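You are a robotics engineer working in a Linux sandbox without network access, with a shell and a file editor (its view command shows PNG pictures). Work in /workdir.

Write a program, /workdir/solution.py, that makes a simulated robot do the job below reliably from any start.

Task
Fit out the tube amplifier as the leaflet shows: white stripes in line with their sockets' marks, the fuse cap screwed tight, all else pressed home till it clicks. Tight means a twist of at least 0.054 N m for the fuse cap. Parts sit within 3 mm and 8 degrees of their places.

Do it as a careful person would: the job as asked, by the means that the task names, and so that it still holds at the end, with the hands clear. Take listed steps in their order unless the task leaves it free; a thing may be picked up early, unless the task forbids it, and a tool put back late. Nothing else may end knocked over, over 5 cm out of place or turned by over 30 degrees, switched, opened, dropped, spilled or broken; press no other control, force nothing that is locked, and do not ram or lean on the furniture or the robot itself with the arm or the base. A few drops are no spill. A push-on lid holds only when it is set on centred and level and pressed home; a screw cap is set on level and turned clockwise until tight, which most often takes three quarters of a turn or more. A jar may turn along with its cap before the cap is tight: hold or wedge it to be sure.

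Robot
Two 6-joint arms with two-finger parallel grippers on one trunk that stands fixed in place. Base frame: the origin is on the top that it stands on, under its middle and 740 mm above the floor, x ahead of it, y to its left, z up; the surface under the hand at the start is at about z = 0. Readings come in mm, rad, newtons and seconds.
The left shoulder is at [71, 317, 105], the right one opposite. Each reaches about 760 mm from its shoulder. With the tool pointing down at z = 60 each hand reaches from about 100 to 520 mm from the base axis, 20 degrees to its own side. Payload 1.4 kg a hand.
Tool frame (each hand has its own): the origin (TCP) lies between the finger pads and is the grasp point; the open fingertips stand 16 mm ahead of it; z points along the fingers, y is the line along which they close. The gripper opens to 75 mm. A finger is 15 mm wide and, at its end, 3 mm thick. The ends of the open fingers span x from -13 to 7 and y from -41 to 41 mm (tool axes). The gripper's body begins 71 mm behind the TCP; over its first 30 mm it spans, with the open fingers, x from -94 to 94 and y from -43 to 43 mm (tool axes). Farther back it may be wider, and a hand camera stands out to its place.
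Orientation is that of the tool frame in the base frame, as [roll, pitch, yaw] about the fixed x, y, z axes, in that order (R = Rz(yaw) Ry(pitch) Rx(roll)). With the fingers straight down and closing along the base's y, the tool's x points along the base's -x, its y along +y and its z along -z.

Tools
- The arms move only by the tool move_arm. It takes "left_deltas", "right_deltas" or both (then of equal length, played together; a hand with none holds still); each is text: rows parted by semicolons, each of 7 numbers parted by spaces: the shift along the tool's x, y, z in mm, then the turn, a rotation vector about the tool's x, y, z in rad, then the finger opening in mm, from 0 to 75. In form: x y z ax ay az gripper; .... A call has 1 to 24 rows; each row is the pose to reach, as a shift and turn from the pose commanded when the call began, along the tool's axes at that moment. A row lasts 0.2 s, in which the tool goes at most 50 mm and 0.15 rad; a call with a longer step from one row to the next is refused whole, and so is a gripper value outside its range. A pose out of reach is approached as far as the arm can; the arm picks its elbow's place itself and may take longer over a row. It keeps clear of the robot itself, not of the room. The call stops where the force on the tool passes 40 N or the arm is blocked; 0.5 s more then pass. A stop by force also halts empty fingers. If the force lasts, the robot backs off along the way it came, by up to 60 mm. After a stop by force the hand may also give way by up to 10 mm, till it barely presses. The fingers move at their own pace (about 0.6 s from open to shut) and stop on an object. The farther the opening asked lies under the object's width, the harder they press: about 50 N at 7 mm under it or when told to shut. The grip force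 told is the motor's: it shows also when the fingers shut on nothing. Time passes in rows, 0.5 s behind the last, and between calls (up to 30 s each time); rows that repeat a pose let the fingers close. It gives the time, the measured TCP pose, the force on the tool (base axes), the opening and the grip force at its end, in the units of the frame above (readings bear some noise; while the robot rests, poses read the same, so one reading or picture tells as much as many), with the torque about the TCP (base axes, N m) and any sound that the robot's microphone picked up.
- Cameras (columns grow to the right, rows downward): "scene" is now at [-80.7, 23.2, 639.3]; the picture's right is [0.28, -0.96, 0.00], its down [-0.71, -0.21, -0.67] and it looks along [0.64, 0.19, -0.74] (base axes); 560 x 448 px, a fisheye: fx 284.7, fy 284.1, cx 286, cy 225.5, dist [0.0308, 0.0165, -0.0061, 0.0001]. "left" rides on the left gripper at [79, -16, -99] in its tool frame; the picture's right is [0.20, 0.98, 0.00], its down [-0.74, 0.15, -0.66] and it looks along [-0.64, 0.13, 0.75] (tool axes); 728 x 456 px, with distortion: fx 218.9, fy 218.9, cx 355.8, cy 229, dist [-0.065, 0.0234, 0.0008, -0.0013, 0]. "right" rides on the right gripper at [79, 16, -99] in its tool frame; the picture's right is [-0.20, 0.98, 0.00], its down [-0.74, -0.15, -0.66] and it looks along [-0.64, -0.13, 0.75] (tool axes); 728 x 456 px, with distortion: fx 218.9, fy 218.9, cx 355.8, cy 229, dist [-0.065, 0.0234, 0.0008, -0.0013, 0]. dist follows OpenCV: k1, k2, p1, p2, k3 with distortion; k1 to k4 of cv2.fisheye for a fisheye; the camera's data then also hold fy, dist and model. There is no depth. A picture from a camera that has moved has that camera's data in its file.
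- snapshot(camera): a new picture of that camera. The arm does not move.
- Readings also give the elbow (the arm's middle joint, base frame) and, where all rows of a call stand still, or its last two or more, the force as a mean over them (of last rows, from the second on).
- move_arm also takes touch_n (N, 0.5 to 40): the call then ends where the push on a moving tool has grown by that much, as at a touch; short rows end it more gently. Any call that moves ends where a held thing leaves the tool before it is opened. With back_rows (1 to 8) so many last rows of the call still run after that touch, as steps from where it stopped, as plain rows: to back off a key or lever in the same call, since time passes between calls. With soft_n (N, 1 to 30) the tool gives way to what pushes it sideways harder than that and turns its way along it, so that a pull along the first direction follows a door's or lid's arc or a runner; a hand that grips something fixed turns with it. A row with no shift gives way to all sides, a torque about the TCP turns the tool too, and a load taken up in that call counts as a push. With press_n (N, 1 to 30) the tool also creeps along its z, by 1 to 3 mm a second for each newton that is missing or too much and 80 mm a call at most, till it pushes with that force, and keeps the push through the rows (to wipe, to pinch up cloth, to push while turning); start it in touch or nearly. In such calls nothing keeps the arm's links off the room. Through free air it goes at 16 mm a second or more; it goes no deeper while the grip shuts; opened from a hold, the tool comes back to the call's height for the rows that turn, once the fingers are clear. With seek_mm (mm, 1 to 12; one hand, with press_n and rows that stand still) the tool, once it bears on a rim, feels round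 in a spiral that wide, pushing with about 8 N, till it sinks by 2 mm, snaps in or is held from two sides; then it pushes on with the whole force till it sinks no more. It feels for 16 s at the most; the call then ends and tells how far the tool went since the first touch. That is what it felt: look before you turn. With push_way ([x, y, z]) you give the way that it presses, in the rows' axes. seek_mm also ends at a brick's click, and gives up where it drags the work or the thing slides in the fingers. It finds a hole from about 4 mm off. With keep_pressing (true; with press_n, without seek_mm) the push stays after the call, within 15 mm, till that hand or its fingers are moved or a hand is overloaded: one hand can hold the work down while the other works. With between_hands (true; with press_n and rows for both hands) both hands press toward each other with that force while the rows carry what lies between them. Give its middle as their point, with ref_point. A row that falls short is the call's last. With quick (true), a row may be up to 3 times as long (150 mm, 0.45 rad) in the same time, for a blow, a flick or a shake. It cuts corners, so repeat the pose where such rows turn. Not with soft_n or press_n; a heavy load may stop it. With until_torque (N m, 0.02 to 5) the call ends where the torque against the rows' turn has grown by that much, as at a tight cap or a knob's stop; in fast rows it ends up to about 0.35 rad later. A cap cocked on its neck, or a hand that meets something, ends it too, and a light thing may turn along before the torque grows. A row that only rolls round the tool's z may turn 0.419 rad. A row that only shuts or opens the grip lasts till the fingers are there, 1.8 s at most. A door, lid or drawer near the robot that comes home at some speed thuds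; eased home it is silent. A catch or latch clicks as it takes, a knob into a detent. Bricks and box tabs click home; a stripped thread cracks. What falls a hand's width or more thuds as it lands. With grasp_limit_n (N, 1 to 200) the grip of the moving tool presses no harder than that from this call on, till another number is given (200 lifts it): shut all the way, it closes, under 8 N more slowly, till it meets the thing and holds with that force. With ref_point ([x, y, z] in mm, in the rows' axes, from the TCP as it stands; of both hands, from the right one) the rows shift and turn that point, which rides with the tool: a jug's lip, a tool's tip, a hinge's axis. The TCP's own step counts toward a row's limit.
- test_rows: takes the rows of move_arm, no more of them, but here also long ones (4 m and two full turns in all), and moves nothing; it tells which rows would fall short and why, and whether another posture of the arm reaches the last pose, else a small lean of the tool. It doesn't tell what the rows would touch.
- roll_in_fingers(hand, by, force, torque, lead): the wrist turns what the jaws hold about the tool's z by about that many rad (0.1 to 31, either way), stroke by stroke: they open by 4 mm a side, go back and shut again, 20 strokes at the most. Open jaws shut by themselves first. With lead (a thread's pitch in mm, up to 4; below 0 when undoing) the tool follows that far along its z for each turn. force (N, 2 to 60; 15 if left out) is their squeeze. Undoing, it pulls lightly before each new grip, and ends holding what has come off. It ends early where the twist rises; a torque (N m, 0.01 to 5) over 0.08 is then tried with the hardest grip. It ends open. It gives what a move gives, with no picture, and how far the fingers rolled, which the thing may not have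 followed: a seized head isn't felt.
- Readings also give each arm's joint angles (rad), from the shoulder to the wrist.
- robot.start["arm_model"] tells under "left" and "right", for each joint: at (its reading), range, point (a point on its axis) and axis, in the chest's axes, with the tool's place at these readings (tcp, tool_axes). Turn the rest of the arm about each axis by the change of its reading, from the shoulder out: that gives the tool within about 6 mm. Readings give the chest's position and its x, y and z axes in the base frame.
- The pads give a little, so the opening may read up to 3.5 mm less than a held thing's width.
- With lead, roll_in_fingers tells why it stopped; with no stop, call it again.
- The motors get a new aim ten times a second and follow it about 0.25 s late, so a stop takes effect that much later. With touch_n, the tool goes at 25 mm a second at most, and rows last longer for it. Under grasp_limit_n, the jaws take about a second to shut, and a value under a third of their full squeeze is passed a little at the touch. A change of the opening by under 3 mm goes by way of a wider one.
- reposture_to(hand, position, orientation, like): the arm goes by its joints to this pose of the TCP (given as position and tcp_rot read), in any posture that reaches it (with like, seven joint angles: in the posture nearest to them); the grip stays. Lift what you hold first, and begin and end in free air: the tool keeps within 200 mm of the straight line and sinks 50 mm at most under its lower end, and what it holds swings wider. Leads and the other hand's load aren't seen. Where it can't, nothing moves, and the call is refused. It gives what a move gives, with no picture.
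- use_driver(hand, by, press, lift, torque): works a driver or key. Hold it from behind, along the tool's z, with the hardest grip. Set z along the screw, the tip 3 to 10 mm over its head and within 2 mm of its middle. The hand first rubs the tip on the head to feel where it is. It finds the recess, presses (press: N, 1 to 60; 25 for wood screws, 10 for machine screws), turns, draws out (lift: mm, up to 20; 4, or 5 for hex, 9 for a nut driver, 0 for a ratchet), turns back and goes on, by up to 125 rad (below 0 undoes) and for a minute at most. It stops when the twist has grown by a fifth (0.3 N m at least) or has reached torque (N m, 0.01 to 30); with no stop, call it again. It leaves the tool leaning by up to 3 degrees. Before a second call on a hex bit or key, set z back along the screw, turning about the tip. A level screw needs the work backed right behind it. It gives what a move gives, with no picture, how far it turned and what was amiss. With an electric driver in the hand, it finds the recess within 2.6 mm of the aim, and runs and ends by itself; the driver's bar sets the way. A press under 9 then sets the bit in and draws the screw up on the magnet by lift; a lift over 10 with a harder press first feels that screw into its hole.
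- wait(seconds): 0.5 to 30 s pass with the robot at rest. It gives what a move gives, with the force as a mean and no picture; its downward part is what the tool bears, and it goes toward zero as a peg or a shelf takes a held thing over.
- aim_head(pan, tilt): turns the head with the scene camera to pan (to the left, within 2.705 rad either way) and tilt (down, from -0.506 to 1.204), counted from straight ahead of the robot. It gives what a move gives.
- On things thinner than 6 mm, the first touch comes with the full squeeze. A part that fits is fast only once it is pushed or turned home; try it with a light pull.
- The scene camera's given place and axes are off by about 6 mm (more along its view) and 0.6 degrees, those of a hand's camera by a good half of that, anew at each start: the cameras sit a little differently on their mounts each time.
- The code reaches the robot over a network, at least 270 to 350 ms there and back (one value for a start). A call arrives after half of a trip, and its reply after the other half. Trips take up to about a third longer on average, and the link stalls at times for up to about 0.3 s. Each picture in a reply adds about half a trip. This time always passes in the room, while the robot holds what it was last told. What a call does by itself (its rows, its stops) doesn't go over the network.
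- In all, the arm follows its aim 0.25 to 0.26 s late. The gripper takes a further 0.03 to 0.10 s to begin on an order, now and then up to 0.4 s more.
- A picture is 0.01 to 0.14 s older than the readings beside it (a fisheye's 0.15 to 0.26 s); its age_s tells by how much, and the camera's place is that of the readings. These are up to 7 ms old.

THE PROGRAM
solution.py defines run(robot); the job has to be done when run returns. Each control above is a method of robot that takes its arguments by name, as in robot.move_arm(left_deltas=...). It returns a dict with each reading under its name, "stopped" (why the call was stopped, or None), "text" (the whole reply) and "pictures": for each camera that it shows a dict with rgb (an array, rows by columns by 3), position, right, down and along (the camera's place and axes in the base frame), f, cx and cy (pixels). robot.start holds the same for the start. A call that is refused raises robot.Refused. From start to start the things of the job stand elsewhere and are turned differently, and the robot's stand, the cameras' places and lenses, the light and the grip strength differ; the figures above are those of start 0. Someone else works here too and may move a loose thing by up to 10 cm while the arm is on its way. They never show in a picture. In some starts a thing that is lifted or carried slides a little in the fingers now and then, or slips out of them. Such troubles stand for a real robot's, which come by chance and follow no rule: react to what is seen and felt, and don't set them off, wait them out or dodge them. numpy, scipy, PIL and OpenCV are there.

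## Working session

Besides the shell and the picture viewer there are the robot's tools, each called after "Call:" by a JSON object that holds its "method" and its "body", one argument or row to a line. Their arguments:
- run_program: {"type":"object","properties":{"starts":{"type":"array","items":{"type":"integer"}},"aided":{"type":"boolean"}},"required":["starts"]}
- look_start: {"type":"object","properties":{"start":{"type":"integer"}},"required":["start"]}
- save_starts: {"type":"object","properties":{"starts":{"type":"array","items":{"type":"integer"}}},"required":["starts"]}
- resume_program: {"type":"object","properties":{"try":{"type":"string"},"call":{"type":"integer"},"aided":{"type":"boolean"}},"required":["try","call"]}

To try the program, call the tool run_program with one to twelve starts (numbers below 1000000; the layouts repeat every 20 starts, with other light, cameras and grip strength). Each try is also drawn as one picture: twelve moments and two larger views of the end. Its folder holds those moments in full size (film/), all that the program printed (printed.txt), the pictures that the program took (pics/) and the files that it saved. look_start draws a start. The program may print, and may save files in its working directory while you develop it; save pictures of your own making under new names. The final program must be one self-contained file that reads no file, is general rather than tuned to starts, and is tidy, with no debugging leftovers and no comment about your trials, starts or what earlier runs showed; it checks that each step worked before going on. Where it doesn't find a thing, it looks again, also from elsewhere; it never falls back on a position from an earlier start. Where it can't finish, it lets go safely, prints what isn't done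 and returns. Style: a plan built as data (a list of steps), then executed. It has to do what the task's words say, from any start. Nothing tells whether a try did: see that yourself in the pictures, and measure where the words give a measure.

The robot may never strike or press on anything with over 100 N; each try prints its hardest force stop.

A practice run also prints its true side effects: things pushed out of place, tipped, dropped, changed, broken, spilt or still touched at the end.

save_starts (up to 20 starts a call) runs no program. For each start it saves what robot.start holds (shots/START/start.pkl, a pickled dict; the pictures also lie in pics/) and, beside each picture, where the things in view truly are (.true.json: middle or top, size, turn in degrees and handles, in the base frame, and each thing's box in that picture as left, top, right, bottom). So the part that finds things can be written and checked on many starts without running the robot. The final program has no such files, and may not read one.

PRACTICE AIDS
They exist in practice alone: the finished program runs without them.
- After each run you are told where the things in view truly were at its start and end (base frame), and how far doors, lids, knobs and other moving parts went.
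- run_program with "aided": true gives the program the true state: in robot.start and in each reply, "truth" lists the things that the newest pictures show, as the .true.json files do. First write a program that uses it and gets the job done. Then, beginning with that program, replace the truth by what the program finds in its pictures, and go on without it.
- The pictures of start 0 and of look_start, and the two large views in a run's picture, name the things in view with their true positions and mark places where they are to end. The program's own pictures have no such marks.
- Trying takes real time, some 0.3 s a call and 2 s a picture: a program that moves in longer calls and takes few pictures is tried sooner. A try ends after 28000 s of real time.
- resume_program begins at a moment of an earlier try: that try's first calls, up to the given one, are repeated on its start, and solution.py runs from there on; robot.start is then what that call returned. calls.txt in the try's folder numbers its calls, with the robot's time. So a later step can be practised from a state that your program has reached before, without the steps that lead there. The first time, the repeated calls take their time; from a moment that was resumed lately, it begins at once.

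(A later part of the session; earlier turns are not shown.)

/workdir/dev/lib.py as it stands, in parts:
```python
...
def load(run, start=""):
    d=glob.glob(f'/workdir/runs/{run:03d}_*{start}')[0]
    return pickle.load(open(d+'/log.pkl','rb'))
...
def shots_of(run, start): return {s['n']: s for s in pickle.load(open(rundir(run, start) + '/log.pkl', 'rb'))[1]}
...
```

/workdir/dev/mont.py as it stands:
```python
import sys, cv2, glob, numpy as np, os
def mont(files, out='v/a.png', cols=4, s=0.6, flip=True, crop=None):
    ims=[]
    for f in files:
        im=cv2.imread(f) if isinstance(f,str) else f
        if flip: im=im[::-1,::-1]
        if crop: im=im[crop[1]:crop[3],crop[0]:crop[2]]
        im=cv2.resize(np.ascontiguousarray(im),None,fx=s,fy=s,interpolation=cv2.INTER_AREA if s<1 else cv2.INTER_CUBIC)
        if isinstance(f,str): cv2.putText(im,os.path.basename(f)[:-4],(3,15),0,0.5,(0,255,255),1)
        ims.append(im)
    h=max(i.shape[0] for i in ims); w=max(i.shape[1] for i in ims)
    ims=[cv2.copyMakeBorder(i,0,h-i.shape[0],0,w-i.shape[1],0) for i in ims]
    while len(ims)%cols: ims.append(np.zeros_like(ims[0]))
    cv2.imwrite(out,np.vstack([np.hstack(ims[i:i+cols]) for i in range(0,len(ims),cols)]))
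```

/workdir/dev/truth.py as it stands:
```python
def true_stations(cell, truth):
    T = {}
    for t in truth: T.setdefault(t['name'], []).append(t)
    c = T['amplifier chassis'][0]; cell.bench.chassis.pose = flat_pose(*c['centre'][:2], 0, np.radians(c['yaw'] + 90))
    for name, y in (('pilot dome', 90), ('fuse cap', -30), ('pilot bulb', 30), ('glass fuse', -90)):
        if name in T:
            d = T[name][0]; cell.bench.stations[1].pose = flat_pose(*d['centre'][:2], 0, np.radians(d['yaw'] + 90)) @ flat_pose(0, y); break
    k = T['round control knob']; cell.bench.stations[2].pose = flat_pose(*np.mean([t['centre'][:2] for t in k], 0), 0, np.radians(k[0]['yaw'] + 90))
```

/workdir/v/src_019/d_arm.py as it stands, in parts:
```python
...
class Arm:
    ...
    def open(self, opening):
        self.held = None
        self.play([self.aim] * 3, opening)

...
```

```bash
cd /workdir && export OMP_NUM_THREADS=1 && cat > dev/moved.py <<'EOF'
exec(open('dev/lib.py').read())
for d in sorted(glob.glob('runs/01[89]_start*')):
    run=int(d[5:8]); st=int(d.split('start')[1]); S=shots_of(run,st); last={}
    L=open(d+'/log.txt').read().split('\n')
    ph=[(int(l[1:5]),l[14:]) for l in L if l[14:].startswith(('TAKE','INSERT','LEAVE'))]
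    for n,s in S.items():
        for t in s['truth'] or []:
            c=np.array(t['centre']); k=t['name']
            if k in last and np.linalg.norm(c-last[k][1])>4 and abs(c[2]-last[k][1][2])<9 and not s['held'] and c[2]<45:
                print(run,st,k,'between',last[k][0],n,c-last[k][1],[p for p in ph if p[0]<n][-1:])
            last[k]=(n,c)
EOF
python3 dev/moved.py; cat dev/slides.py; python3 dev/slides.py "[19]" | head -40; cat dev/dry.py
```

```text
18 20 round control knob between 5 5 [-12. -79.   0.] []
18 20 small tube between 5 5 [ -4. -70.   0.] []
18 20 small tube between 5 5 [ -4. -70.   0.] []
18 20 tube shield between 5 5 [ -4. -70.   0.] []
18 20 tube shield between 5 5 [ -4. -70.   0.] []
18 20 round control knob between 5 7 [12. 79.  0.] []
18 20 round control knob between 7 7 [-12. -79.   0.] []
18 20 small tube between 5 7 [  8. 140.   0.] []
18 20 small tube between 7 7 [ -4. -70.   0.] []
18 20 small tube between 7 7 [ -4. -70.   0.] []
18 20 tube shield between 5 7 [  8. 140.   0.] []
18 20 tube shield between 7 7 [ -4. -70.   0.] []
18 20 tube shield between 7 7 [ -4. -70.   0.] []
18 20 round control knob between 7 10 [12. 79.  0.] []
18 20 round control knob between 10 10 [-12. -79.   0.] []
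18 20 small tube between 7 10 [  8. 140.   0.] []
18 20 small tube between 10 10 [ -4. -70.   0.] []
18 20 small tube between 10 10 [ -4. -70.   0.] []
18 20 tube shield between 7 10 [  8. 140.   0.] []
18 20 tube shield between 10 10 [ -4. -70.   0.] []
18 20 tube shield between 10 10 [ -4. -70.   0.] []
18 20 round control knob between 10 12 [12. 79.  0.] []
18 20 round control knob between 12 12 [-12. -79.   0.] []
18 20 small tube between 10 12 [  8. 140.   0.] []
18 20 small tube between 12 12 [ -4. -70.   0.] []
18 20 small tube between 12 12 [ -4. -70.   0.] []
18 20 tube shield between 10 12 [  8. 140.   0.] []
18 20 tube shield between 12 12 [ -4. -70.   0.] []
18 20 tube shield between 12 12 [ -4. -70.   0.] []
18 20 round control knob between 12 15 [12. 79.  0.] [(13, 'TAKE bulb')]
18 20 round control knob between 15 15 [-12. -79.   0.] [(13, 'TAKE bulb')]
18 20 small tube between 12 15 [  8. 140.   0.] [(13, 'TAKE bulb')]
18 20 small tube between 15 15 [ -4. -70.   0.] [(13, 'TAKE bulb')]
18 20 small tube between 15 15 [ -4. -70.   0.] [(13, 'TAKE bulb')]
18 20 tube shield between 12 15 [  8. 140.   0.] [(13, 'TAKE bulb')]
18 20 tube shield between 15 15 [ -4. -70.   0.] [(13, 'TAKE bulb')]
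18 20 tube shield between 15 15 [ -4. -70.   0.] [(13, 'TAKE bulb')]
18 20 round control knob between 15 17 [12. 79.  0.] [(13, 'TAKE bulb')]
18 20 round control knob between 17 17 [-12. -79.   0.] [(13, 'TAKE bulb')]
18 20 small tube between 15 17 [  8. 140.   0.] [(13, 'TAKE bulb')]
18 20 small tube between 17 17 [ -4. -70.   0.] [(13, 'TAKE bulb')]
18 20 small tube between 17 17 [ -4. -70.   0.] [(13, 'TAKE bulb')]
18 20 tube shield between 15 17 [  8. 140.   0.] [(13, 'TAKE bulb')]
18 20 tube shield between 17 17 [ -4. -70.   0.] [(13, 'TAKE bulb')]
18 20 tube shield between 17 17 [ -4. -70.   0.] [(13, 'TAKE bulb')]
18 20 round control knob between 17 19 [12. 79.  0.] [(13, 'TAKE bulb')]
18 20 round control knob between 19 19 [-12. -79.   0.] [(13, 'TAKE bulb')]
18 20 small tube between 17 19 [  8. 140.   0.] [(13, 'TAKE bulb')]
18 20 small tube between 19 19 [ -4. -70.   0.] [(13, 'TAKE bulb')]
18 20 small tube between 19 19 [ -4. -70.   0.] [(13, 'TAKE bulb')]
18 20 tube shield between 17 19 [  8. 140.   0.] [(13, 'TAKE bulb')]
18 20 tube shield between 19 19 [ -4. -70.   0.] [(13, 'TAKE bulb')]
18 20 tube shield between 19 19 [ -4. -70.   0.] [(13, 'TAKE bulb')]
18 20 round control knob between 57 65 [12. 79.  0.] [(61, 'LEAVE bulb')]
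18 20 round control knob between 65 65 [-12. -79.   0.] [(61, 'LEAVE bulb')]
18 20 small tube between 57 65 [  8. 140.   0.] [(61, 'LEAVE bulb')]
18 20 small tube between 65 65 [ -4. -70.   0.] [(61, 'LEAVE bulb')]
18 20 small tube between 65 65 [ -4. -70.   0.] [(61, 'LEAVE bulb')]
18 20 tube shield between 57 65 [  8. 140.   0.] [(61, 'LEAVE bulb')]
18 20 tube shield between 65 65 [ -4. -70.   0.] [(61, 'LEAVE bulb')]
18 20 tube shield between 65 65 [ -4. -70.   0.] [(61, 'LEAVE bulb')]
18 20 round control knob between 65 68 [12. 79.  0.] [(65, 'TAKE fuse')]
18 20 round control knob between 68 68 [-12. -79.   0.] [(65, 'TAKE fuse')]
18 20 small tube between 65 68 [  8. 140.   0.] [(65, 'TAKE fuse')]
18 20 small tube between 68 68 [ -4. -70.   0.] [(65, 'TAKE fuse')]
18 20 small tube between 68 68 [ -4. -70.   0.] [(65, 'TAKE fuse')]
18 20 tube shield between 65 68 [  8. 140.   0.] [(65, 'TAKE fuse')]
18 20 tube shield between 68 68 [ -4. -70.   0.] [(65, 'TAKE fuse')]
18 20 tube shield between 68 68 [ -4. -70.   0.] [(65, 'TAKE fuse')]
18 20 round control knob between 68 70 [12. 79.  0.] [(65, 'TAKE fuse')]
18 20 round control knob between 70 70 [-12. -79.   0.] [(65, 'TAKE fuse')]
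18 20 small tube between 68 70 [  8. 140.   0.] [(65, 'TAKE fuse')]
18 20 small tube between 70 70 [ -4. -70.   0.] [(65, 'TAKE fuse')]
18 20 small tube between 70 70 [ -4. -70.   0.] [(65, 'TAKE fuse')]
18 20 tube shield between 68 70 [  8. 140.   0.] [(65, 'TAKE fuse')]
18 20 tube shield between 70 70 [ -4. -70.   0.] [(65, 'TAKE fuse')]
18 20 tube shield between 70 70 [ -4. -70.   0.] [(65, 'TAKE fuse')]
18 20 round control knob between 70 72 [12. 79.  0.] [(65, 'TAKE fuse')]
18 20 round control knob between 72 72 [-12. -79.   0.] [(65, 'TAKE fuse')]
18 20 small tube between 70 72 [  8. 140.   0.] [(65, 'TAKE fuse')]
18 20 small tube between 72 72 [ -4. -70.   0.] [(65, 'TAKE fuse')]
18 20 small tube between 72 72 [ -4. -70.   0.] [(65, 'TAKE fuse')]
18 20 tube shield between 70 72 [  8. 140.   0.] [(65, 'TAKE fuse')]
18 20 tube shield between 72 72 [ -4. -70.   0.] [(65, 'TAKE fuse')]
18 20 tube shield between 72 72 [ -4. -70.   0.] [(65, 'TAKE fuse')]
18 20 round control knob between 94 109 [12. 79.  0.] [(105, 'LEAVE fuse')]
18 20 round control knob between 109 109 [-12. -79.   0.] [(105, 'LEAVE fuse')]
18 20 small tube between 94 109 [  8. 140.   0.] [(105, 'LEAVE fuse')]
18 20 small tube between 109 109 [ -4. -70.   0.] [(105, 'LEAVE fuse')]
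18 20 small tube between 109 109 [ -4. -70.   0.] [(105, 'LEAVE fuse')]
18 20 tube shield between 94 109 [  8. 140.   0.] [(105, 'LEAVE fuse')]
18 20 tube shield between 109 109 [ -4. -70.   0.] [(105, 'LEAVE fuse')]
18 20 tube shield between 109 109 [ -4. -70.   0.] [(105, 'LEAVE fuse')]
18 20 round control knob between 109 112 [12. 79.  0.] [(109, 'TAKE dome')]
18 20 round control knob between 112 112 [-12. -79.   0.] [(109, 'TAKE dome')]
18 20 small tube between 109 112 [  8. 140.   0.] [(109, 'TAKE dome')]
18 20 small tube between 112 112 [ -4. -70.   0.] [(109, 'TAKE dome')]
18 20 small tube between 112 112 [ -4. -70.   0.] [(109, 'TAKE dome')]
18 20 tube shield between 109 112 [  8. 140.   0.] [(109, 'TAKE dome')]
18 20 tube shield between 112 112 [ -4. -70.   0.] [(109, 'TAKE dome')]
18 20 tube shield between 112 112 [ -4. -70.   0.] [(109, 'TAKE dome')]
18 20 round control knob between 112 114 [12. 79.  0.] [(109, 'TAKE dome')]
18 20 round control knob between 114 114 [-12. -79.   0.] [(109, 'TAKE dome')]
18 20 small tube between 112 114 [  8. 140.   0.] [(109, 'TAKE dome')]
18 20 small tube between 114 114 [ -4. -70.   0.] [(109, 'TAKE dome')]
18 20 small tube between 114 114 [ -4. -70.   0.] [(109, 'TAKE dome')]
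18 20 tube shield between 112 114 [  8. 140.   0.] [(109, 'TAKE dome')]
18 20 tube shield between 114 114 [ -4. -70.   0.] [(109, 'TAKE dome')]
18 20 tube shield between 114 114 [ -4. -70.   0.] [(109, 'TAKE dome')]
18 20 round control knob between 114 116 [12. 79.  0.] [(109, 'TAKE dome')]
18 20 round control knob between 116 116 [-12. -79.   0.] [(109, 'TAKE dome')]
18 20 small tube between 114 116 [  8. 140.   0.] [(109, 'TAKE dome')]
18 20 small tube between 116 116 [ -4. -70.   0.] [(109, 'TAKE dome')]
18 20 small tube between 116 116 [ -4. -70.   0.] [(109, 'TAKE dome')]
18 20 tube shield between 114 116 [  8. 140.   0.] [(109, 'TAKE dome')]
18 20 tube shield between 116 116 [ -4. -70.   0.] [(109, 'TAKE dome')]
18 20 tube shield between 116 116 [ -4. -70.   0.] [(109, 'TAKE dome')]
18 20 round control knob between 123 131 [12. 79.  0.] [(127, 'LEAVE dome')]
18 20 round control knob between 131 131 [-12. -79.   0.] [(127, 'LEAVE dome')]
18 20 small tube between 123 131 [  8. 140.   0.] [(127, 'LEAVE dome')]
18 20 small tube between 131 131 [ -4. -70.   0.] [(127, 'LEAVE dome')]
18 20 small tube between 131 131 [ -4. -70.   0.] [(127, 'LEAVE dome')]
18 20 tube shield between 123 131 [  8. 140.   0.] [(127, 'LEAVE dome')]
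18 20 tube shield between 131 131 [ -4. -70.   0.] [(127, 'LEAVE dome')]
18 20 tube shield between 131 131 [ -4. -70.   0.] [(127, 'LEAVE dome')]
18 20 round control knob between 131 134 [12. 79.  0.] [(131, 'TAKE fuse cap')]
18 20 round control knob between 134 134 [-12. -79.   0.] [(131, 'TAKE fuse cap')]
18 20 small tube between 131 134 [  8. 140.   0.] [(131, 'TAKE fuse cap')]
18 20 small tube between 134 134 [ -4. -70.   0.] [(131, 'TAKE fuse cap')]
18 20 small tube between 134 134 [ -4. -70.   0.] [(131, 'TAKE fuse cap')]
18 20 tube shield between 131 134 [  8. 140.   0.] [(131, 'TAKE fuse cap')]
18 20 tube shield between 134 134 [ -4. -70.   0.] [(131, 'TAKE fuse cap')]
18 20 tube shield between 134 134 [ -4. -70.   0.] [(131, 'TAKE fuse cap')]
18 20 round control knob between 134 136 [12. 79.  0.] [(131, 'TAKE fuse cap')]
18 20 round control knob between 136 136 [-12. -79.   0.] [(131, 'TAKE fuse cap')]
18 20 small tube between 134 136 [  8. 140.   0.] [(131, 'TAKE fuse cap')]
18 20 small tube between 136 136 [ -4. -70.   0.] [(131, 'TAKE fuse cap')]
18 20 small tube between 136 136 [ -4. -70.   0.] [(131, 'TAKE fuse cap')]
18 20 tube shield between 134 136 [  8. 140.   0.] [(131, 'TAKE fuse cap')]
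18 20 tube shield between 136 136 [ -4. -70.   0.] [(131, 'TAKE fuse cap')]
18 20 tube shield between 136 136 [ -4. -70.   0.] [(131, 'TAKE fuse cap')]
18 20 round control knob between 136 138 [12. 79.  0.] [(131, 'TAKE fuse cap')]
18 20 round control knob between 138 138 [-12. -79.   0.] [(131, 'TAKE fuse cap')]
18 20 small tube between 136 138 [  8. 140.   0.] [(131, 'TAKE fuse cap')]
18 20 small tube between 138 138 [ -4. -70.   0.] [(131, 'TAKE fuse cap')]
18 20 small tube between 138 138 [ -4. -70.   0.] [(131, 'TAKE fuse cap')]
18 20 tube shield between 136 138 [  8. 140.   0.] [(131, 'TAKE fuse cap')]
18 20 tube shield between 138 138 [ -4. -70.   0.] [(131, 'TAKE fuse cap')]
18 20 tube shield between 138 138 [ -4. -70.   0.] [(131, 'TAKE fuse cap')]
18 20 round control knob between 149 163 [12. 79.  0.] [(139, 'INSERT fuse cap')]
18 20 round control knob between 163 163 [-12. -79.   0.] [(139, 'INSERT fuse cap')]
18 20 small tube between 149 163 [  8. 140.   0.] [(139, 'INSERT fuse cap')]
18 20 small tube between 163 163 [ -4. -70.   0.] [(139, 'INSERT fuse cap')]
18 20 small tube between 163 163 [ -4. -70.   0.] [(139, 'INSERT fuse cap')]
18 20 tube shield between 149 163 [  8. 140.   0.] [(139, 'INSERT fuse cap')]
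18 20 tube shield between 163 163 [ -4. -70.   0.] [(139, 'INSERT fuse cap')]
18 20 tube shield between 163 163 [ -4. -70.   0.] [(139, 'INSERT fuse cap')]
18 20 round control knob between 163 178 [12. 79.  0.] [(139, 'INSERT fuse cap')]
18 20 round control knob between 178 178 [-12. -79.   0.] [(139, 'INSERT fuse cap')]
18 20 small tube between 163 178 [  8. 140.   0.] [(139, 'INSERT fuse cap')]
18 20 small tube between 178 178 [ -4. -70.   0.] [(139, 'INSERT fuse cap')]
18 20 small tube between 178 178 [ -4. -70.   0.] [(139, 'INSERT fuse cap')]
18 20 tube shield between 163 178 [  8. 140.   0.] [(139, 'INSERT fuse cap')]
18 20 tube shield between 178 178 [ -4. -70.   0.] [(139, 'INSERT fuse cap')]
18 20 tube shield between 178 178 [ -4. -70.   0.] [(139, 'INSERT fuse cap')]
18 20 round control knob between 178 193 [12. 79.  0.] [(139, 'INSERT fuse cap')]
18 20 round control knob between 193 193 [-12. -79.   0.] [(139, 'INSERT fuse cap')]
18 20 small tube between 178 193 [  8. 140.   0.] [(139, 'INSERT fuse cap')]
18 20 small tube between 193 193 [ -4. -70.   0.] [(139, 'INSERT fuse cap')]
18 20 small tube between 193 193 [ -4. -70.   0.] [(139, 'INSERT fuse cap')]
18 20 tube shield between 178 193 [  8. 140.   0.] [(139, 'INSERT fuse cap')]
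18 20 tube shield between 193 193 [ -4. -70.   0.] [(139, 'INSERT fuse cap')]
18 20 tube shield between 193 193 [ -4. -70.   0.] [(139, 'INSERT fuse cap')]
18 20 round control knob between 193 209 [12. 79.  0.] [(139, 'INSERT fuse cap')]
18 20 round control knob between 209 209 [-12. -79.   0.] [(139, 'INSERT fuse cap')]
18 20 small tube between 193 209 [  8. 140.   0.] [(139, 'INSERT fuse cap')]
18 20 small tube between 209 209 [ -4. -70.   0.] [(139, 'INSERT fuse cap')]
18 20 small tube between 209 209 [ -4. -70.   0.] [(139, 'INSERT fuse cap')]
18 20 tube shield between 193 209 [  8. 140.   0.] [(139, 'INSERT fuse cap')]
18 20 tube shield between 209 209 [ -4. -70.   0.] [(139, 'INSERT fuse cap')]
18 20 tube shield between 209 209 [ -4. -70.   0.] [(139, 'INSERT fuse cap')]
18 20 round control knob between 209 223 [12. 79.  0.] [(219, 'LEAVE fuse cap')]
18 20 round control knob between 223 223 [-12. -79.   0.] [(219, 'LEAVE fuse cap')]
18 20 small tube between 209 223 [  8. 140.   0.] [(219, 'LEAVE fuse cap')]
18 20 small tube between 223 223 [ -4. -70.   0.] [(219, 'LEAVE fuse cap')]
18 20 small tube between 223 223 [ -4. -70.   0.] [(219, 'LEAVE fuse cap')]
18 20 tube shield between 209 223 [  8. 140.   0.] [(219, 'LEAVE fuse cap')]
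18 20 tube shield between 223 223 [ -4. -70.   0.] [(219, 'LEAVE fuse cap')]
18 20 tube shield between 223 223 [ -4. -70.   0.] [(219, 'LEAVE fuse cap')]
18 20 round control knob between 223 226 [12. 79.  0.] [(223, 'TAKE knob 1')]
18 20 round control knob between 226 226 [-12. -79.   0.] [(223, 'TAKE knob 1')]
18 20 small tube between 223 226 [  8. 140.   0.] [(223, 'TAKE knob 1')]
18 20 small tube between 226 226 [ -4. -70.   0.] [(223, 'TAKE knob 1')]
18 20 small tube between 226 226 [ -4. -70.   0.] [(223, 'TAKE knob 1')]
18 20 tube shield between 223 226 [  8. 140.   0.] [(223, 'TAKE knob 1')]
18 20 tube shield between 226 226 [ -4. -70.   0.] [(223, 'TAKE knob 1')]
18 20 tube shield between 226 226 [ -4. -70.   0.] [(223, 'TAKE knob 1')]
18 20 amplifier parts board between 223 226 [ -16. -728.    1.] [(223, 'TAKE knob 1')]
18 20 round control knob between 226 228 [12. 79.  0.] [(223, 'TAKE knob 1')]
18 20 round control knob between 228 228 [-12. -79.   0.] [(223, 'TAKE knob 1')]
18 20 small tube between 226 228 [  8. 140.   0.] [(223, 'TAKE knob 1')]
18 20 small tube between 228 228 [ -4. -70.   0.] [(223, 'TAKE knob 1')]
18 20 small tube between 228 228 [ -4. -70.   0.] [(223, 'TAKE knob 1')]
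18 20 tube shield between 226 228 [  8. 140.   0.] [(223, 'TAKE knob 1')]
18 20 tube shield between 228 228 [ -4. -70.   0.] [(223, 'TAKE knob 1')]
18 20 tube shield between 228 228 [ -4. -70.   0.] [(223, 'TAKE knob 1')]
18 20 round control knob between 228 232 [12. 80.  0.] [(223, 'TAKE knob 1')]
18 20 round control knob between 232 232 [-12. -80.   0.] [(223, 'TAKE knob 1')]
18 20 small tube between 228 232 [  8. 140.   0.] [(223, 'TAKE knob 1')]
18 20 small tube between 232 232 [ -4. -70.   0.] [(223, 'TAKE knob 1')]
18 20 small tube between 232 232 [ -4. -70.   0.] [(223, 'TAKE knob 1')]
< truncated lines 212-5574 >
...nob 1')]
19 39 small tube between 191 191 [  0. -70.   0.] [(185, 'TAKE knob 1')]
19 39 tube shield between 189 191 [  0. 140.   0.] [(185, 'TAKE knob 1')]
19 39 tube shield between 191 191 [  0. -70.   0.] [(185, 'TAKE knob 1')]
19 39 tube shield between 191 191 [  0. -70.   0.] [(185, 'TAKE knob 1')]
19 39 round control knob between 191 194 [-1. 79.  0.] [(185, 'TAKE knob 1')]
19 39 round control knob between 194 194 [  1. -79.   0.] [(185, 'TAKE knob 1')]
19 39 small tube between 191 194 [  0. 140.   0.] [(185, 'TAKE knob 1')]
19 39 small tube between 194 194 [  0. -70.   0.] [(185, 'TAKE knob 1')]
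19 39 small tube between 194 194 [  0. -70.   0.] [(185, 'TAKE knob 1')]
19 39 tube shield between 191 194 [  0. 140.   0.] [(185, 'TAKE knob 1')]
19 39 tube shield between 194 194 [  0. -70.   0.] [(185, 'TAKE knob 1')]
19 39 tube shield between 194 194 [  0. -70.   0.] [(185, 'TAKE knob 1')]
19 39 small tube between 202 211 [  0. 140.   0.] [(207, 'LEAVE knob 1')]
19 39 small tube between 211 211 [  0. -70.   0.] [(207, 'LEAVE knob 1')]
19 39 small tube between 211 211 [  0. -70.   0.] [(207, 'LEAVE knob 1')]
19 39 tube shield between 202 211 [  0. 140.   0.] [(207, 'LEAVE knob 1')]
19 39 tube shield between 211 211 [  0. -70.   0.] [(207, 'LEAVE knob 1')]
19 39 tube shield between 211 211 [  0. -70.   0.] [(207, 'LEAVE knob 1')]
19 39 small tube between 211 216 [  0. 140.   0.] [(211, 'TAKE knob 2')]
19 39 small tube between 216 216 [  0. -70.   0.] [(211, 'TAKE knob 2')]
19 39 small tube between 216 216 [  0. -70.   0.] [(211, 'TAKE knob 2')]
19 39 tube shield between 211 216 [  0. 140.   0.] [(211, 'TAKE knob 2')]
19 39 tube shield between 216 216 [  0. -70.   0.] [(211, 'TAKE knob 2')]
19 39 tube shield between 216 216 [  0. -70.   0.] [(211, 'TAKE knob 2')]
19 39 small tube between 216 218 [  0. 140.   0.] [(211, 'TAKE knob 2')]
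19 39 small tube between 218 218 [  0. -70.   0.] [(211, 'TAKE knob 2')]
19 39 small tube between 218 218 [  0. -70.   0.] [(211, 'TAKE knob 2')]
19 39 tube shield between 216 218 [  0. 140.   0.] [(211, 'TAKE knob 2')]
19 39 tube shield between 218 218 [  0. -70.   0.] [(211, 'TAKE knob 2')]
19 39 tube shield between 218 218 [  0. -70.   0.] [(211, 'TAKE knob 2')]
19 39 small tube between 218 223 [  0. 140.   0.] [(211, 'TAKE knob 2')]
19 39 small tube between 223 223 [  0. -70.   0.] [(211, 'TAKE knob 2')]
19 39 small tube between 223 223 [  0. -70.   0.] [(211, 'TAKE knob 2')]
19 39 tube shield between 218 223 [  0. 140.   0.] [(211, 'TAKE knob 2')]
19 39 tube shield between 223 223 [  0. -70.   0.] [(211, 'TAKE knob 2')]
19 39 tube shield between 223 223 [  0. -70.   0.] [(211, 'TAKE knob 2')]
19 39 small tube between 230 238 [  0. 140.   0.] [(234, 'LEAVE knob 2')]
19 39 small tube between 238 238 [  0. -70.   0.] [(234, 'LEAVE knob 2')]
19 39 small tube between 238 238 [  0. -70.   0.] [(234, 'LEAVE knob 2')]
19 39 tube shield between 230 238 [  0. 140.   0.] [(234, 'LEAVE knob 2')]
19 39 tube shield between 238 238 [  0. -70.   0.] [(234, 'LEAVE knob 2')]
19 39 tube shield between 238 238 [  0. -70.   0.] [(234, 'LEAVE knob 2')]
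19 39 small tube between 238 242 [  0. 140.   0.] [(238, 'TAKE small tube 1')]
19 39 small tube between 242 242 [  0. -70.   0.] [(238, 'TAKE small tube 1')]
19 39 small tube between 242 242 [  0. -70.   0.] [(238, 'TAKE small tube 1')]
19 39 tube shield between 238 242 [  0. 140.   0.] [(238, 'TAKE small tube 1')]
19 39 tube shield between 242 242 [  0. -70.   0.] [(238, 'TAKE small tube 1')]
19 39 tube shield between 242 242 [  0. -70.   0.] [(238, 'TAKE small tube 1')]
19 39 small tube between 242 244 [  0. 140.   0.] [(238, 'TAKE small tube 1')]
19 39 small tube between 244 244 [  0. -70.   0.] [(238, 'TAKE small tube 1')]
19 39 small tube between 244 244 [  0. -70.   0.] [(238, 'TAKE small tube 1')]
19 39 tube shield between 242 244 [  0. 140.   0.] [(238, 'TAKE small tube 1')]
19 39 tube shield between 244 244 [  0. -70.   0.] [(238, 'TAKE small tube 1')]
19 39 tube shield between 244 244 [  0. -70.   0.] [(238, 'TAKE small tube 1')]
19 39 small tube between 244 247 [  0. 140.   0.] [(238, 'TAKE small tube 1')]
19 39 small tube between 247 247 [  0. -70.   0.] [(238, 'TAKE small tube 1')]
19 39 small tube between 247 247 [ -1. -70.   0.] [(238, 'TAKE small tube 1')]
19 39 tube shield between 244 247 [  0. 140.   0.] [(238, 'TAKE small tube 1')]
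19 39 tube shield between 247 247 [  0. -70.   0.] [(238, 'TAKE small tube 1')]
19 39 tube shield between 247 247 [  0. -70.   0.] [(238, 'TAKE small tube 1')]
19 39 small tube between 262 262 [  0. -70.   0.] [(258, 'LEAVE small tube 1')]
19 39 tube shield between 253 262 [  0. 140.   0.] [(258, 'LEAVE small tube 1')]
19 39 tube shield between 262 262 [  0. -70.   0.] [(258, 'LEAVE small tube 1')]
19 39 tube shield between 262 262 [  0. -70.   0.] [(258, 'LEAVE small tube 1')]
19 39 small tube between 265 265 [  0. -70.   0.] [(262, 'TAKE small tube 2')]
19 39 tube shield between 262 265 [  0. 140.   0.] [(262, 'TAKE small tube 2')]
19 39 tube shield between 265 265 [  0. -70.   0.] [(262, 'TAKE small tube 2')]
19 39 tube shield between 265 265 [  0. -70.   0.] [(262, 'TAKE small tube 2')]
19 39 amplifier parts board between 262 265 [ -4. 713.  -1.] [(262, 'TAKE small tube 2')]
19 39 small tube between 267 267 [  0. -70.   0.] [(262, 'TAKE small tube 2')]
19 39 tube shield between 265 267 [  0. 140.   0.] [(262, 'TAKE small tube 2')]
19 39 tube shield between 267 267 [  0. -70.   0.] [(262, 'TAKE small tube 2')]
19 39 tube shield between 267 267 [  0. -70.   0.] [(262, 'TAKE small tube 2')]
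19 39 small tube between 270 270 [  1. -69.   0.] [(262, 'TAKE small tube 2')]
19 39 tube shield between 267 270 [  0. 140.   0.] [(262, 'TAKE small tube 2')]
19 39 tube shield between 270 270 [  0. -70.   0.] [(262, 'TAKE small tube 2')]
19 39 tube shield between 270 270 [  0. -70.   0.] [(262, 'TAKE small tube 2')]
19 39 tube shield between 275 284 [  0. 140.   0.] [(280, 'LEAVE small tube 2')]
19 39 tube shield between 284 284 [  0. -70.   0.] [(280, 'LEAVE small tube 2')]
19 39 tube shield between 284 284 [  0. -70.   0.] [(280, 'LEAVE small tube 2')]
19 39 tube shield between 284 287 [  0. 140.   0.] [(284, 'TAKE small tube 3')]
19 39 tube shield between 287 287 [  0. -70.   0.] [(284, 'TAKE small tube 3')]
19 39 tube shield between 287 287 [  0. -70.   0.] [(284, 'TAKE small tube 3')]
19 39 tube shield between 287 289 [  0. 140.   0.] [(284, 'TAKE small tube 3')]
19 39 tube shield between 289 289 [  0. -70.   0.] [(284, 'TAKE small tube 3')]
19 39 tube shield between 289 289 [  0. -70.   0.] [(284, 'TAKE small tube 3')]
19 39 tube shield between 289 291 [  0. 140.   0.] [(284, 'TAKE small tube 3')]
19 39 tube shield between 291 291 [  0. -70.   0.] [(284, 'TAKE small tube 3')]
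19 39 tube shield between 291 291 [  0. -70.   0.] [(284, 'TAKE small tube 3')]
19 39 tube shield between 296 303 [  0. 140.   0.] [(299, 'LEAVE small tube 3')]
19 39 tube shield between 303 303 [  0. -70.   0.] [(299, 'LEAVE small tube 3')]
19 39 tube shield between 303 303 [  0. -70.   0.] [(299, 'LEAVE small tube 3')]
19 39 tube shield between 303 306 [  0. 140.   0.] [(303, 'TAKE shield 1')]
19 39 tube shield between 306 306 [  0. -70.   0.] [(303, 'TAKE shield 1')]
19 39 tube shield between 306 306 [  0. -70.   0.] [(303, 'TAKE shield 1')]
19 39 tube shield between 306 308 [  0. 140.   0.] [(303, 'TAKE shield 1')]
19 39 tube shield between 308 308 [  0. -70.   0.] [(303, 'TAKE shield 1')]
19 39 tube shield between 308 308 [  0. -70.   0.] [(303, 'TAKE shield 1')]
19 39 tube shield between 308 311 [  0. 140.   0.] [(303, 'TAKE shield 1')]
19 39 tube shield between 311 311 [  0. -70.   0.] [(303, 'TAKE shield 1')]
19 39 tube shield between 311 311 [  1. -71.   1.] [(303, 'TAKE shield 1')]
19 39 tube shield between 333 333 [  0. -70.   0.] [(329, 'LEAVE shield 1')]
19 39 tube shield between 336 336 [  0. -70.   0.] [(333, 'TAKE shield 2')]
19 39 amplifier parts board between 333 336 [ -4. 713.  -1.] [(333, 'TAKE shield 2')]
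19 39 tube shield between 338 338 [  0. -70.   0.] [(333, 'TAKE shield 2')]
19 39 tube shield between 342 342 [ -1. -70.   1.] [(333, 'TAKE shield 2')]
19 39 amplifier parts board between 395 398 [   4. -713.    1.] [(395, 'TAKE rectifier')]
19 39 amplifier parts board between 404 419 [ -4. 713.  -1.] [(415, 'LEAVE rectifier')]
19 39 amplifier parts board between 419 422 [   4. -713.    1.] [(419, 'TAKE capacitor')]
19 39 amplifier parts board between 478 483 [   4. -713.    1.] [(478, 'TAKE output tube 2')]
# true in-hand displacement (relative to the pose as gripped), for all shots with a held part
exec(open('dev/lib.py').read())
def true_hold(s):
    ch=[t for t in s['truth'] or [] if t['name']=='amplifier chassis']
    if not ch or s.get('station')!='chassis': return None
    C=flat_pose(*ch[0]['centre'][:2],0,np.radians(ch[0]['yaw']+90))@flat_pose(-.9,0)
    part=Bench().parts[s['held']]
    mine=inverse(s['stations'][0])@s['tool']@s['taken']; mid=apply(mine,part.kind.height/2*UP)
    t=min(s['truth'],key=lambda t:np.linalg.norm(apply(inverse(C),t['centre'])-mid))
    d=apply(inverse(C),t['centre'])-mid; tool=inverse(s['stations'][0])@s['tool']
    return t,tool[:3,:3].T@d,t['tilt']-np.degrees(tilt_of(mine)),np.degrees(wrap(np.radians(t['yaw']-ch[0]['yaw'])-yaw_of(mine)))
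if __name__=='__main__':
  for run in eval(sys.argv[1]):
    for d in sorted(glob.glob('runs/%03d_start*'%run)):
        st=int(d.split('start')[1]); S=shots_of(run,st); first={}
        for n,s in S.items():
            if s['held']:
                first.setdefault(s['held'],s['taken']); s['taken']=first[s['held']]
                r=true_hold(s)
                if r and (np.abs(r[1]).max()>2.2 or abs(r[2])>2.5 or abs(r[3])>2.5): print(run,st,n,s['held'],'tool xyz',r[1],'tilt %.0f yaw %.0f'%r[2:],'w',s['width'])
19 28 300 small tube 3 tool xyz [ 1.91 -0.06  2.59] tilt -0 yaw -4 w 19.5
19 28 302 small tube 3 tool xyz [1.33 0.38 2.56] tilt -0 yaw -4 w 19.5
19 28 338 shield 1 tool xyz [2.57 0.42 1.16] tilt -1 yaw -0 w 28.1
19 28 342 shield 1 tool xyz [2.6  0.34 1.29] tilt -0 yaw -0 w 28.1
19 28 394 shield 3 tool xyz [-0.32  1.   -0.09] tilt -0 yaw 8 w 28.2
19 28 396 shield 3 tool xyz [0.26 0.95 0.24] tilt -1 yaw 8 w 28.2
19 28 400 shield 3 tool xyz [-0.08 -0.06 -0.13] tilt -0 yaw 8 w 28.2
19 28 501 output tube 2 tool xyz [3.05 0.23 8.52] tilt 0 yaw 4 w 37.2
19 28 505 output tube 2 tool xyz [3.25 0.01 7.94] tilt -0 yaw 4 w 37.2
19 30 371 shield 3 tool xyz [-2.97 -0.21 -0.03] tilt -0 yaw -1 w 28.8
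19 30 373 shield 3 tool xyz [-2.72 -0.31  0.59] tilt -1 yaw -1 w 28.8
19 30 375 shield 3 tool xyz [-2.74 -0.2   0.31] tilt -0 yaw -1 w 28.8
19 36 44 fuse tool xyz [ 1.21 -0.8   0.75] tilt -0 yaw 3 w 5.3
19 36 46 fuse tool xyz [ 0.48 -0.7   0.81] tilt -0 yaw 3 w 5.3
19 36 294 small tube 3 tool xyz [-0.02 -0.53  1.21] tilt 1 yaw 5 w 19.6
19 36 296 small tube 3 tool xyz [-0.3  -0.93  0.46] tilt -1 yaw 4 w 19.6
19 36 387 shield 3 tool xyz [ 2.36 -0.91 -1.06] tilt 0 yaw 2 w 28.8
19 36 389 shield 3 tool xyz [ 1.28 -0.71 -1.39] tilt -3 yaw 2 w 28.8
19 36 392 shield 3 tool xyz [ 1.72 -0.33 -0.79] tilt -3 yaw 2 w 28.7
# dry run: kinematics only, perfect sight
exec(open('dev/lib.py').read()); exec(open('dev/truth.py').read())
import traceback, types
class Refused(Exception): pass
class Dry:
    Refused = Refused
    def __init__(s, n):
        s.start = start_of(n); s.t = 0; s.calls = 0; s.pics = 0; s.worst = (99, '')
        s.kin = {h: Kinematics(s.start['arm_model'][h], np.array(s.start['chest position'])) for h in ('left', 'right')}
        s.T = {h: readpose(s.start, h) for h in s.kin}; s.q = {h: s.kin[h].solve(s.T[h], np.array(s.start[h + '_joint angles'])[JOINTS])[0][0] for h in s.kin}
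        s.w = {h: 75. for h in s.kin}; s.what = ''; s.leaf = 1e9
    def reply(s, text=''):
        r = dict(stopped=None, text=text, time=s.t)
        for h in s.kin:
            q7 = np.zeros(7); q7[JOINTS] = s.q[h]
            r.update({h + '_position': s.T[h][:3, 3], h + '_tcp_rot': Rotation.from_matrix(s.T[h][:3, :3]).as_euler('xyz'), h + '_joint angles': q7, h + '_grip_width': s.w[h], h + '_torque': [0, 0, s.twist(h)], h + '_ft_force': [0, 0, 0]})
        return r
    def twist(s, h): return .4 if s.screwed > 14.7 else 0
    screwed = 0
    def move_arm(s, **kw):
        h = 'left' if 'left_deltas' in kw else 'right'; arm = F.left if h == 'left' else F.right
        rows = np.array([r.split() for r in kw[h + '_deltas'].split(';')], float); T0 = last = s.T[h]; s.calls += 1; s.t += .9 + .2 * len(rows); text = ''; Ts = []
        assert len(rows) <= 24
        for r in rows:
            T = T0 @ nudge(r[:6]); d = step_of(inverse(last) @ T); last = T; Ts.append(T)
            if np.linalg.norm(d[:3]) > 50 or np.linalg.norm(d[3:]) > .15 or not 0 <= r[6] <= 75: raise Refused('long row')
            q, ok = s.kin[h].solve(T, s.q[h])
            if not ok[0] or (np.minimum(q - s.kin[h].limits[:, 0], s.kin[h].limits[:, 1] - q) < -.012).any(): print('    REACH', s.what, q, ok)
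            if s.what == 'fuse cap' and r[6] == 0 and (T @ arm.hold)[2, 3] < 65 and (T @ arm.hold)[2, 3] > 55: s.screwed += abs(q[0, 5] - s.q[h][5])
            s.q[h] = q[0]
        s.T[h] = T; part = F.bench.parts.get(s.what)
        B = hand_balls(s.w[h], arm.mount[:3, 3]); g = clearance(np.array(Ts), hand_balls(min(s.w[h], max(r[6], 1)) if r[6] else s.w[h], arm.mount[:3, 3]), F.obstacles(arm, [part] if part else [])).min()
        if s.what not in ('fuse', 'bulb') and g < s.worst[0]: s.worst = (round(float(g), 1), s.what, [f.name for f in traceback.extract_stack()][-5:-2])
        s.w[h] = max(r[6], part.kind.width - 1) if r[6] == 0 else r[6]
        if arm.held and (T @ arm.hold)[2, 3] < arm.held.kind.home_at + 1 and (T @ arm.hold)[2, 3] > 35: text = 'heard: snap'
        return s.reply(text)
    def aim_head(s, **k): return s.reply()
def look(self, arm, station, *a, **k): R.pics += 1; R.t += .5
Cell.look = look; Cell.confirm = lambda *a, **k: True; Cell.see_hold = lambda *a, **k: None; Cell.sight = lambda *a, **k: True
def _pic(arm): arm.mount_known = True
Arm.picture = _pic; FRICTION = FRICTION * 0
Cell.fit_part = lambda c, arm, pic, part, at, *a, **k: (types.SimpleNamespace(support=.8, count=100), at)
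for n in eval(sys.argv[1]):
    R = Dry(n); F = Fitter(R); t0 = time.time()
    Cell.locate_all = lambda c, *a: true_stations(c, json.load(open(f'shots/{n}/pics/000_scene.true.json'))['things'])
    try:
        F.survey()
        for action, name in PLAN:
            R.what = name; getattr(F, action)(F.bench.parts[name])
        for a in F.arms: F.park(a)
        print(n, 'ok', 'sim %.0f calls %d pics %d' % (R.t, R.calls, R.pics), 'worst gap', R.worst, 'cpu %.0f' % (time.time() - t0), flush=True)
    except Exception as e:
        print(n, 'FAIL', R.what, repr(e), ' < '.join('%s:%d' % (f.name, f.lineno) for f in traceback.extract_tb(e.__traceback__)[::-1]), flush=True)
```

```bash
cd /workdir && export OMP_NUM_THREADS=1 && sed -i "s/if k in last and/if ('cap' in k.split() or 'dome' in k or 'lens' in k or 'jewel' in k) and k in last and/" dev/moved.py && python3 dev/moved.py | head -12; python3 - <<'EOF'
import json
t=json.load(open('/workdir/shots/0/pics/000_scene.true.json'))['things']
print(sorted(set(x['name'] for x in t)))
EOF
```

```text
19 29 pilot dome between 51 54 [ 0. 31.  0.] [(51, 'TAKE dome')]
19 39 pilot dome between 60 63 [29. -8.  0.] [(60, 'TAKE dome')]
['amplifier chassis', 'can capacitor', 'fuse cap', 'glass fuse', 'output tube', 'pilot bulb', 'pilot dome', 'rectifier tube', 'round control knob', 'small tube', 'tube shield']
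```

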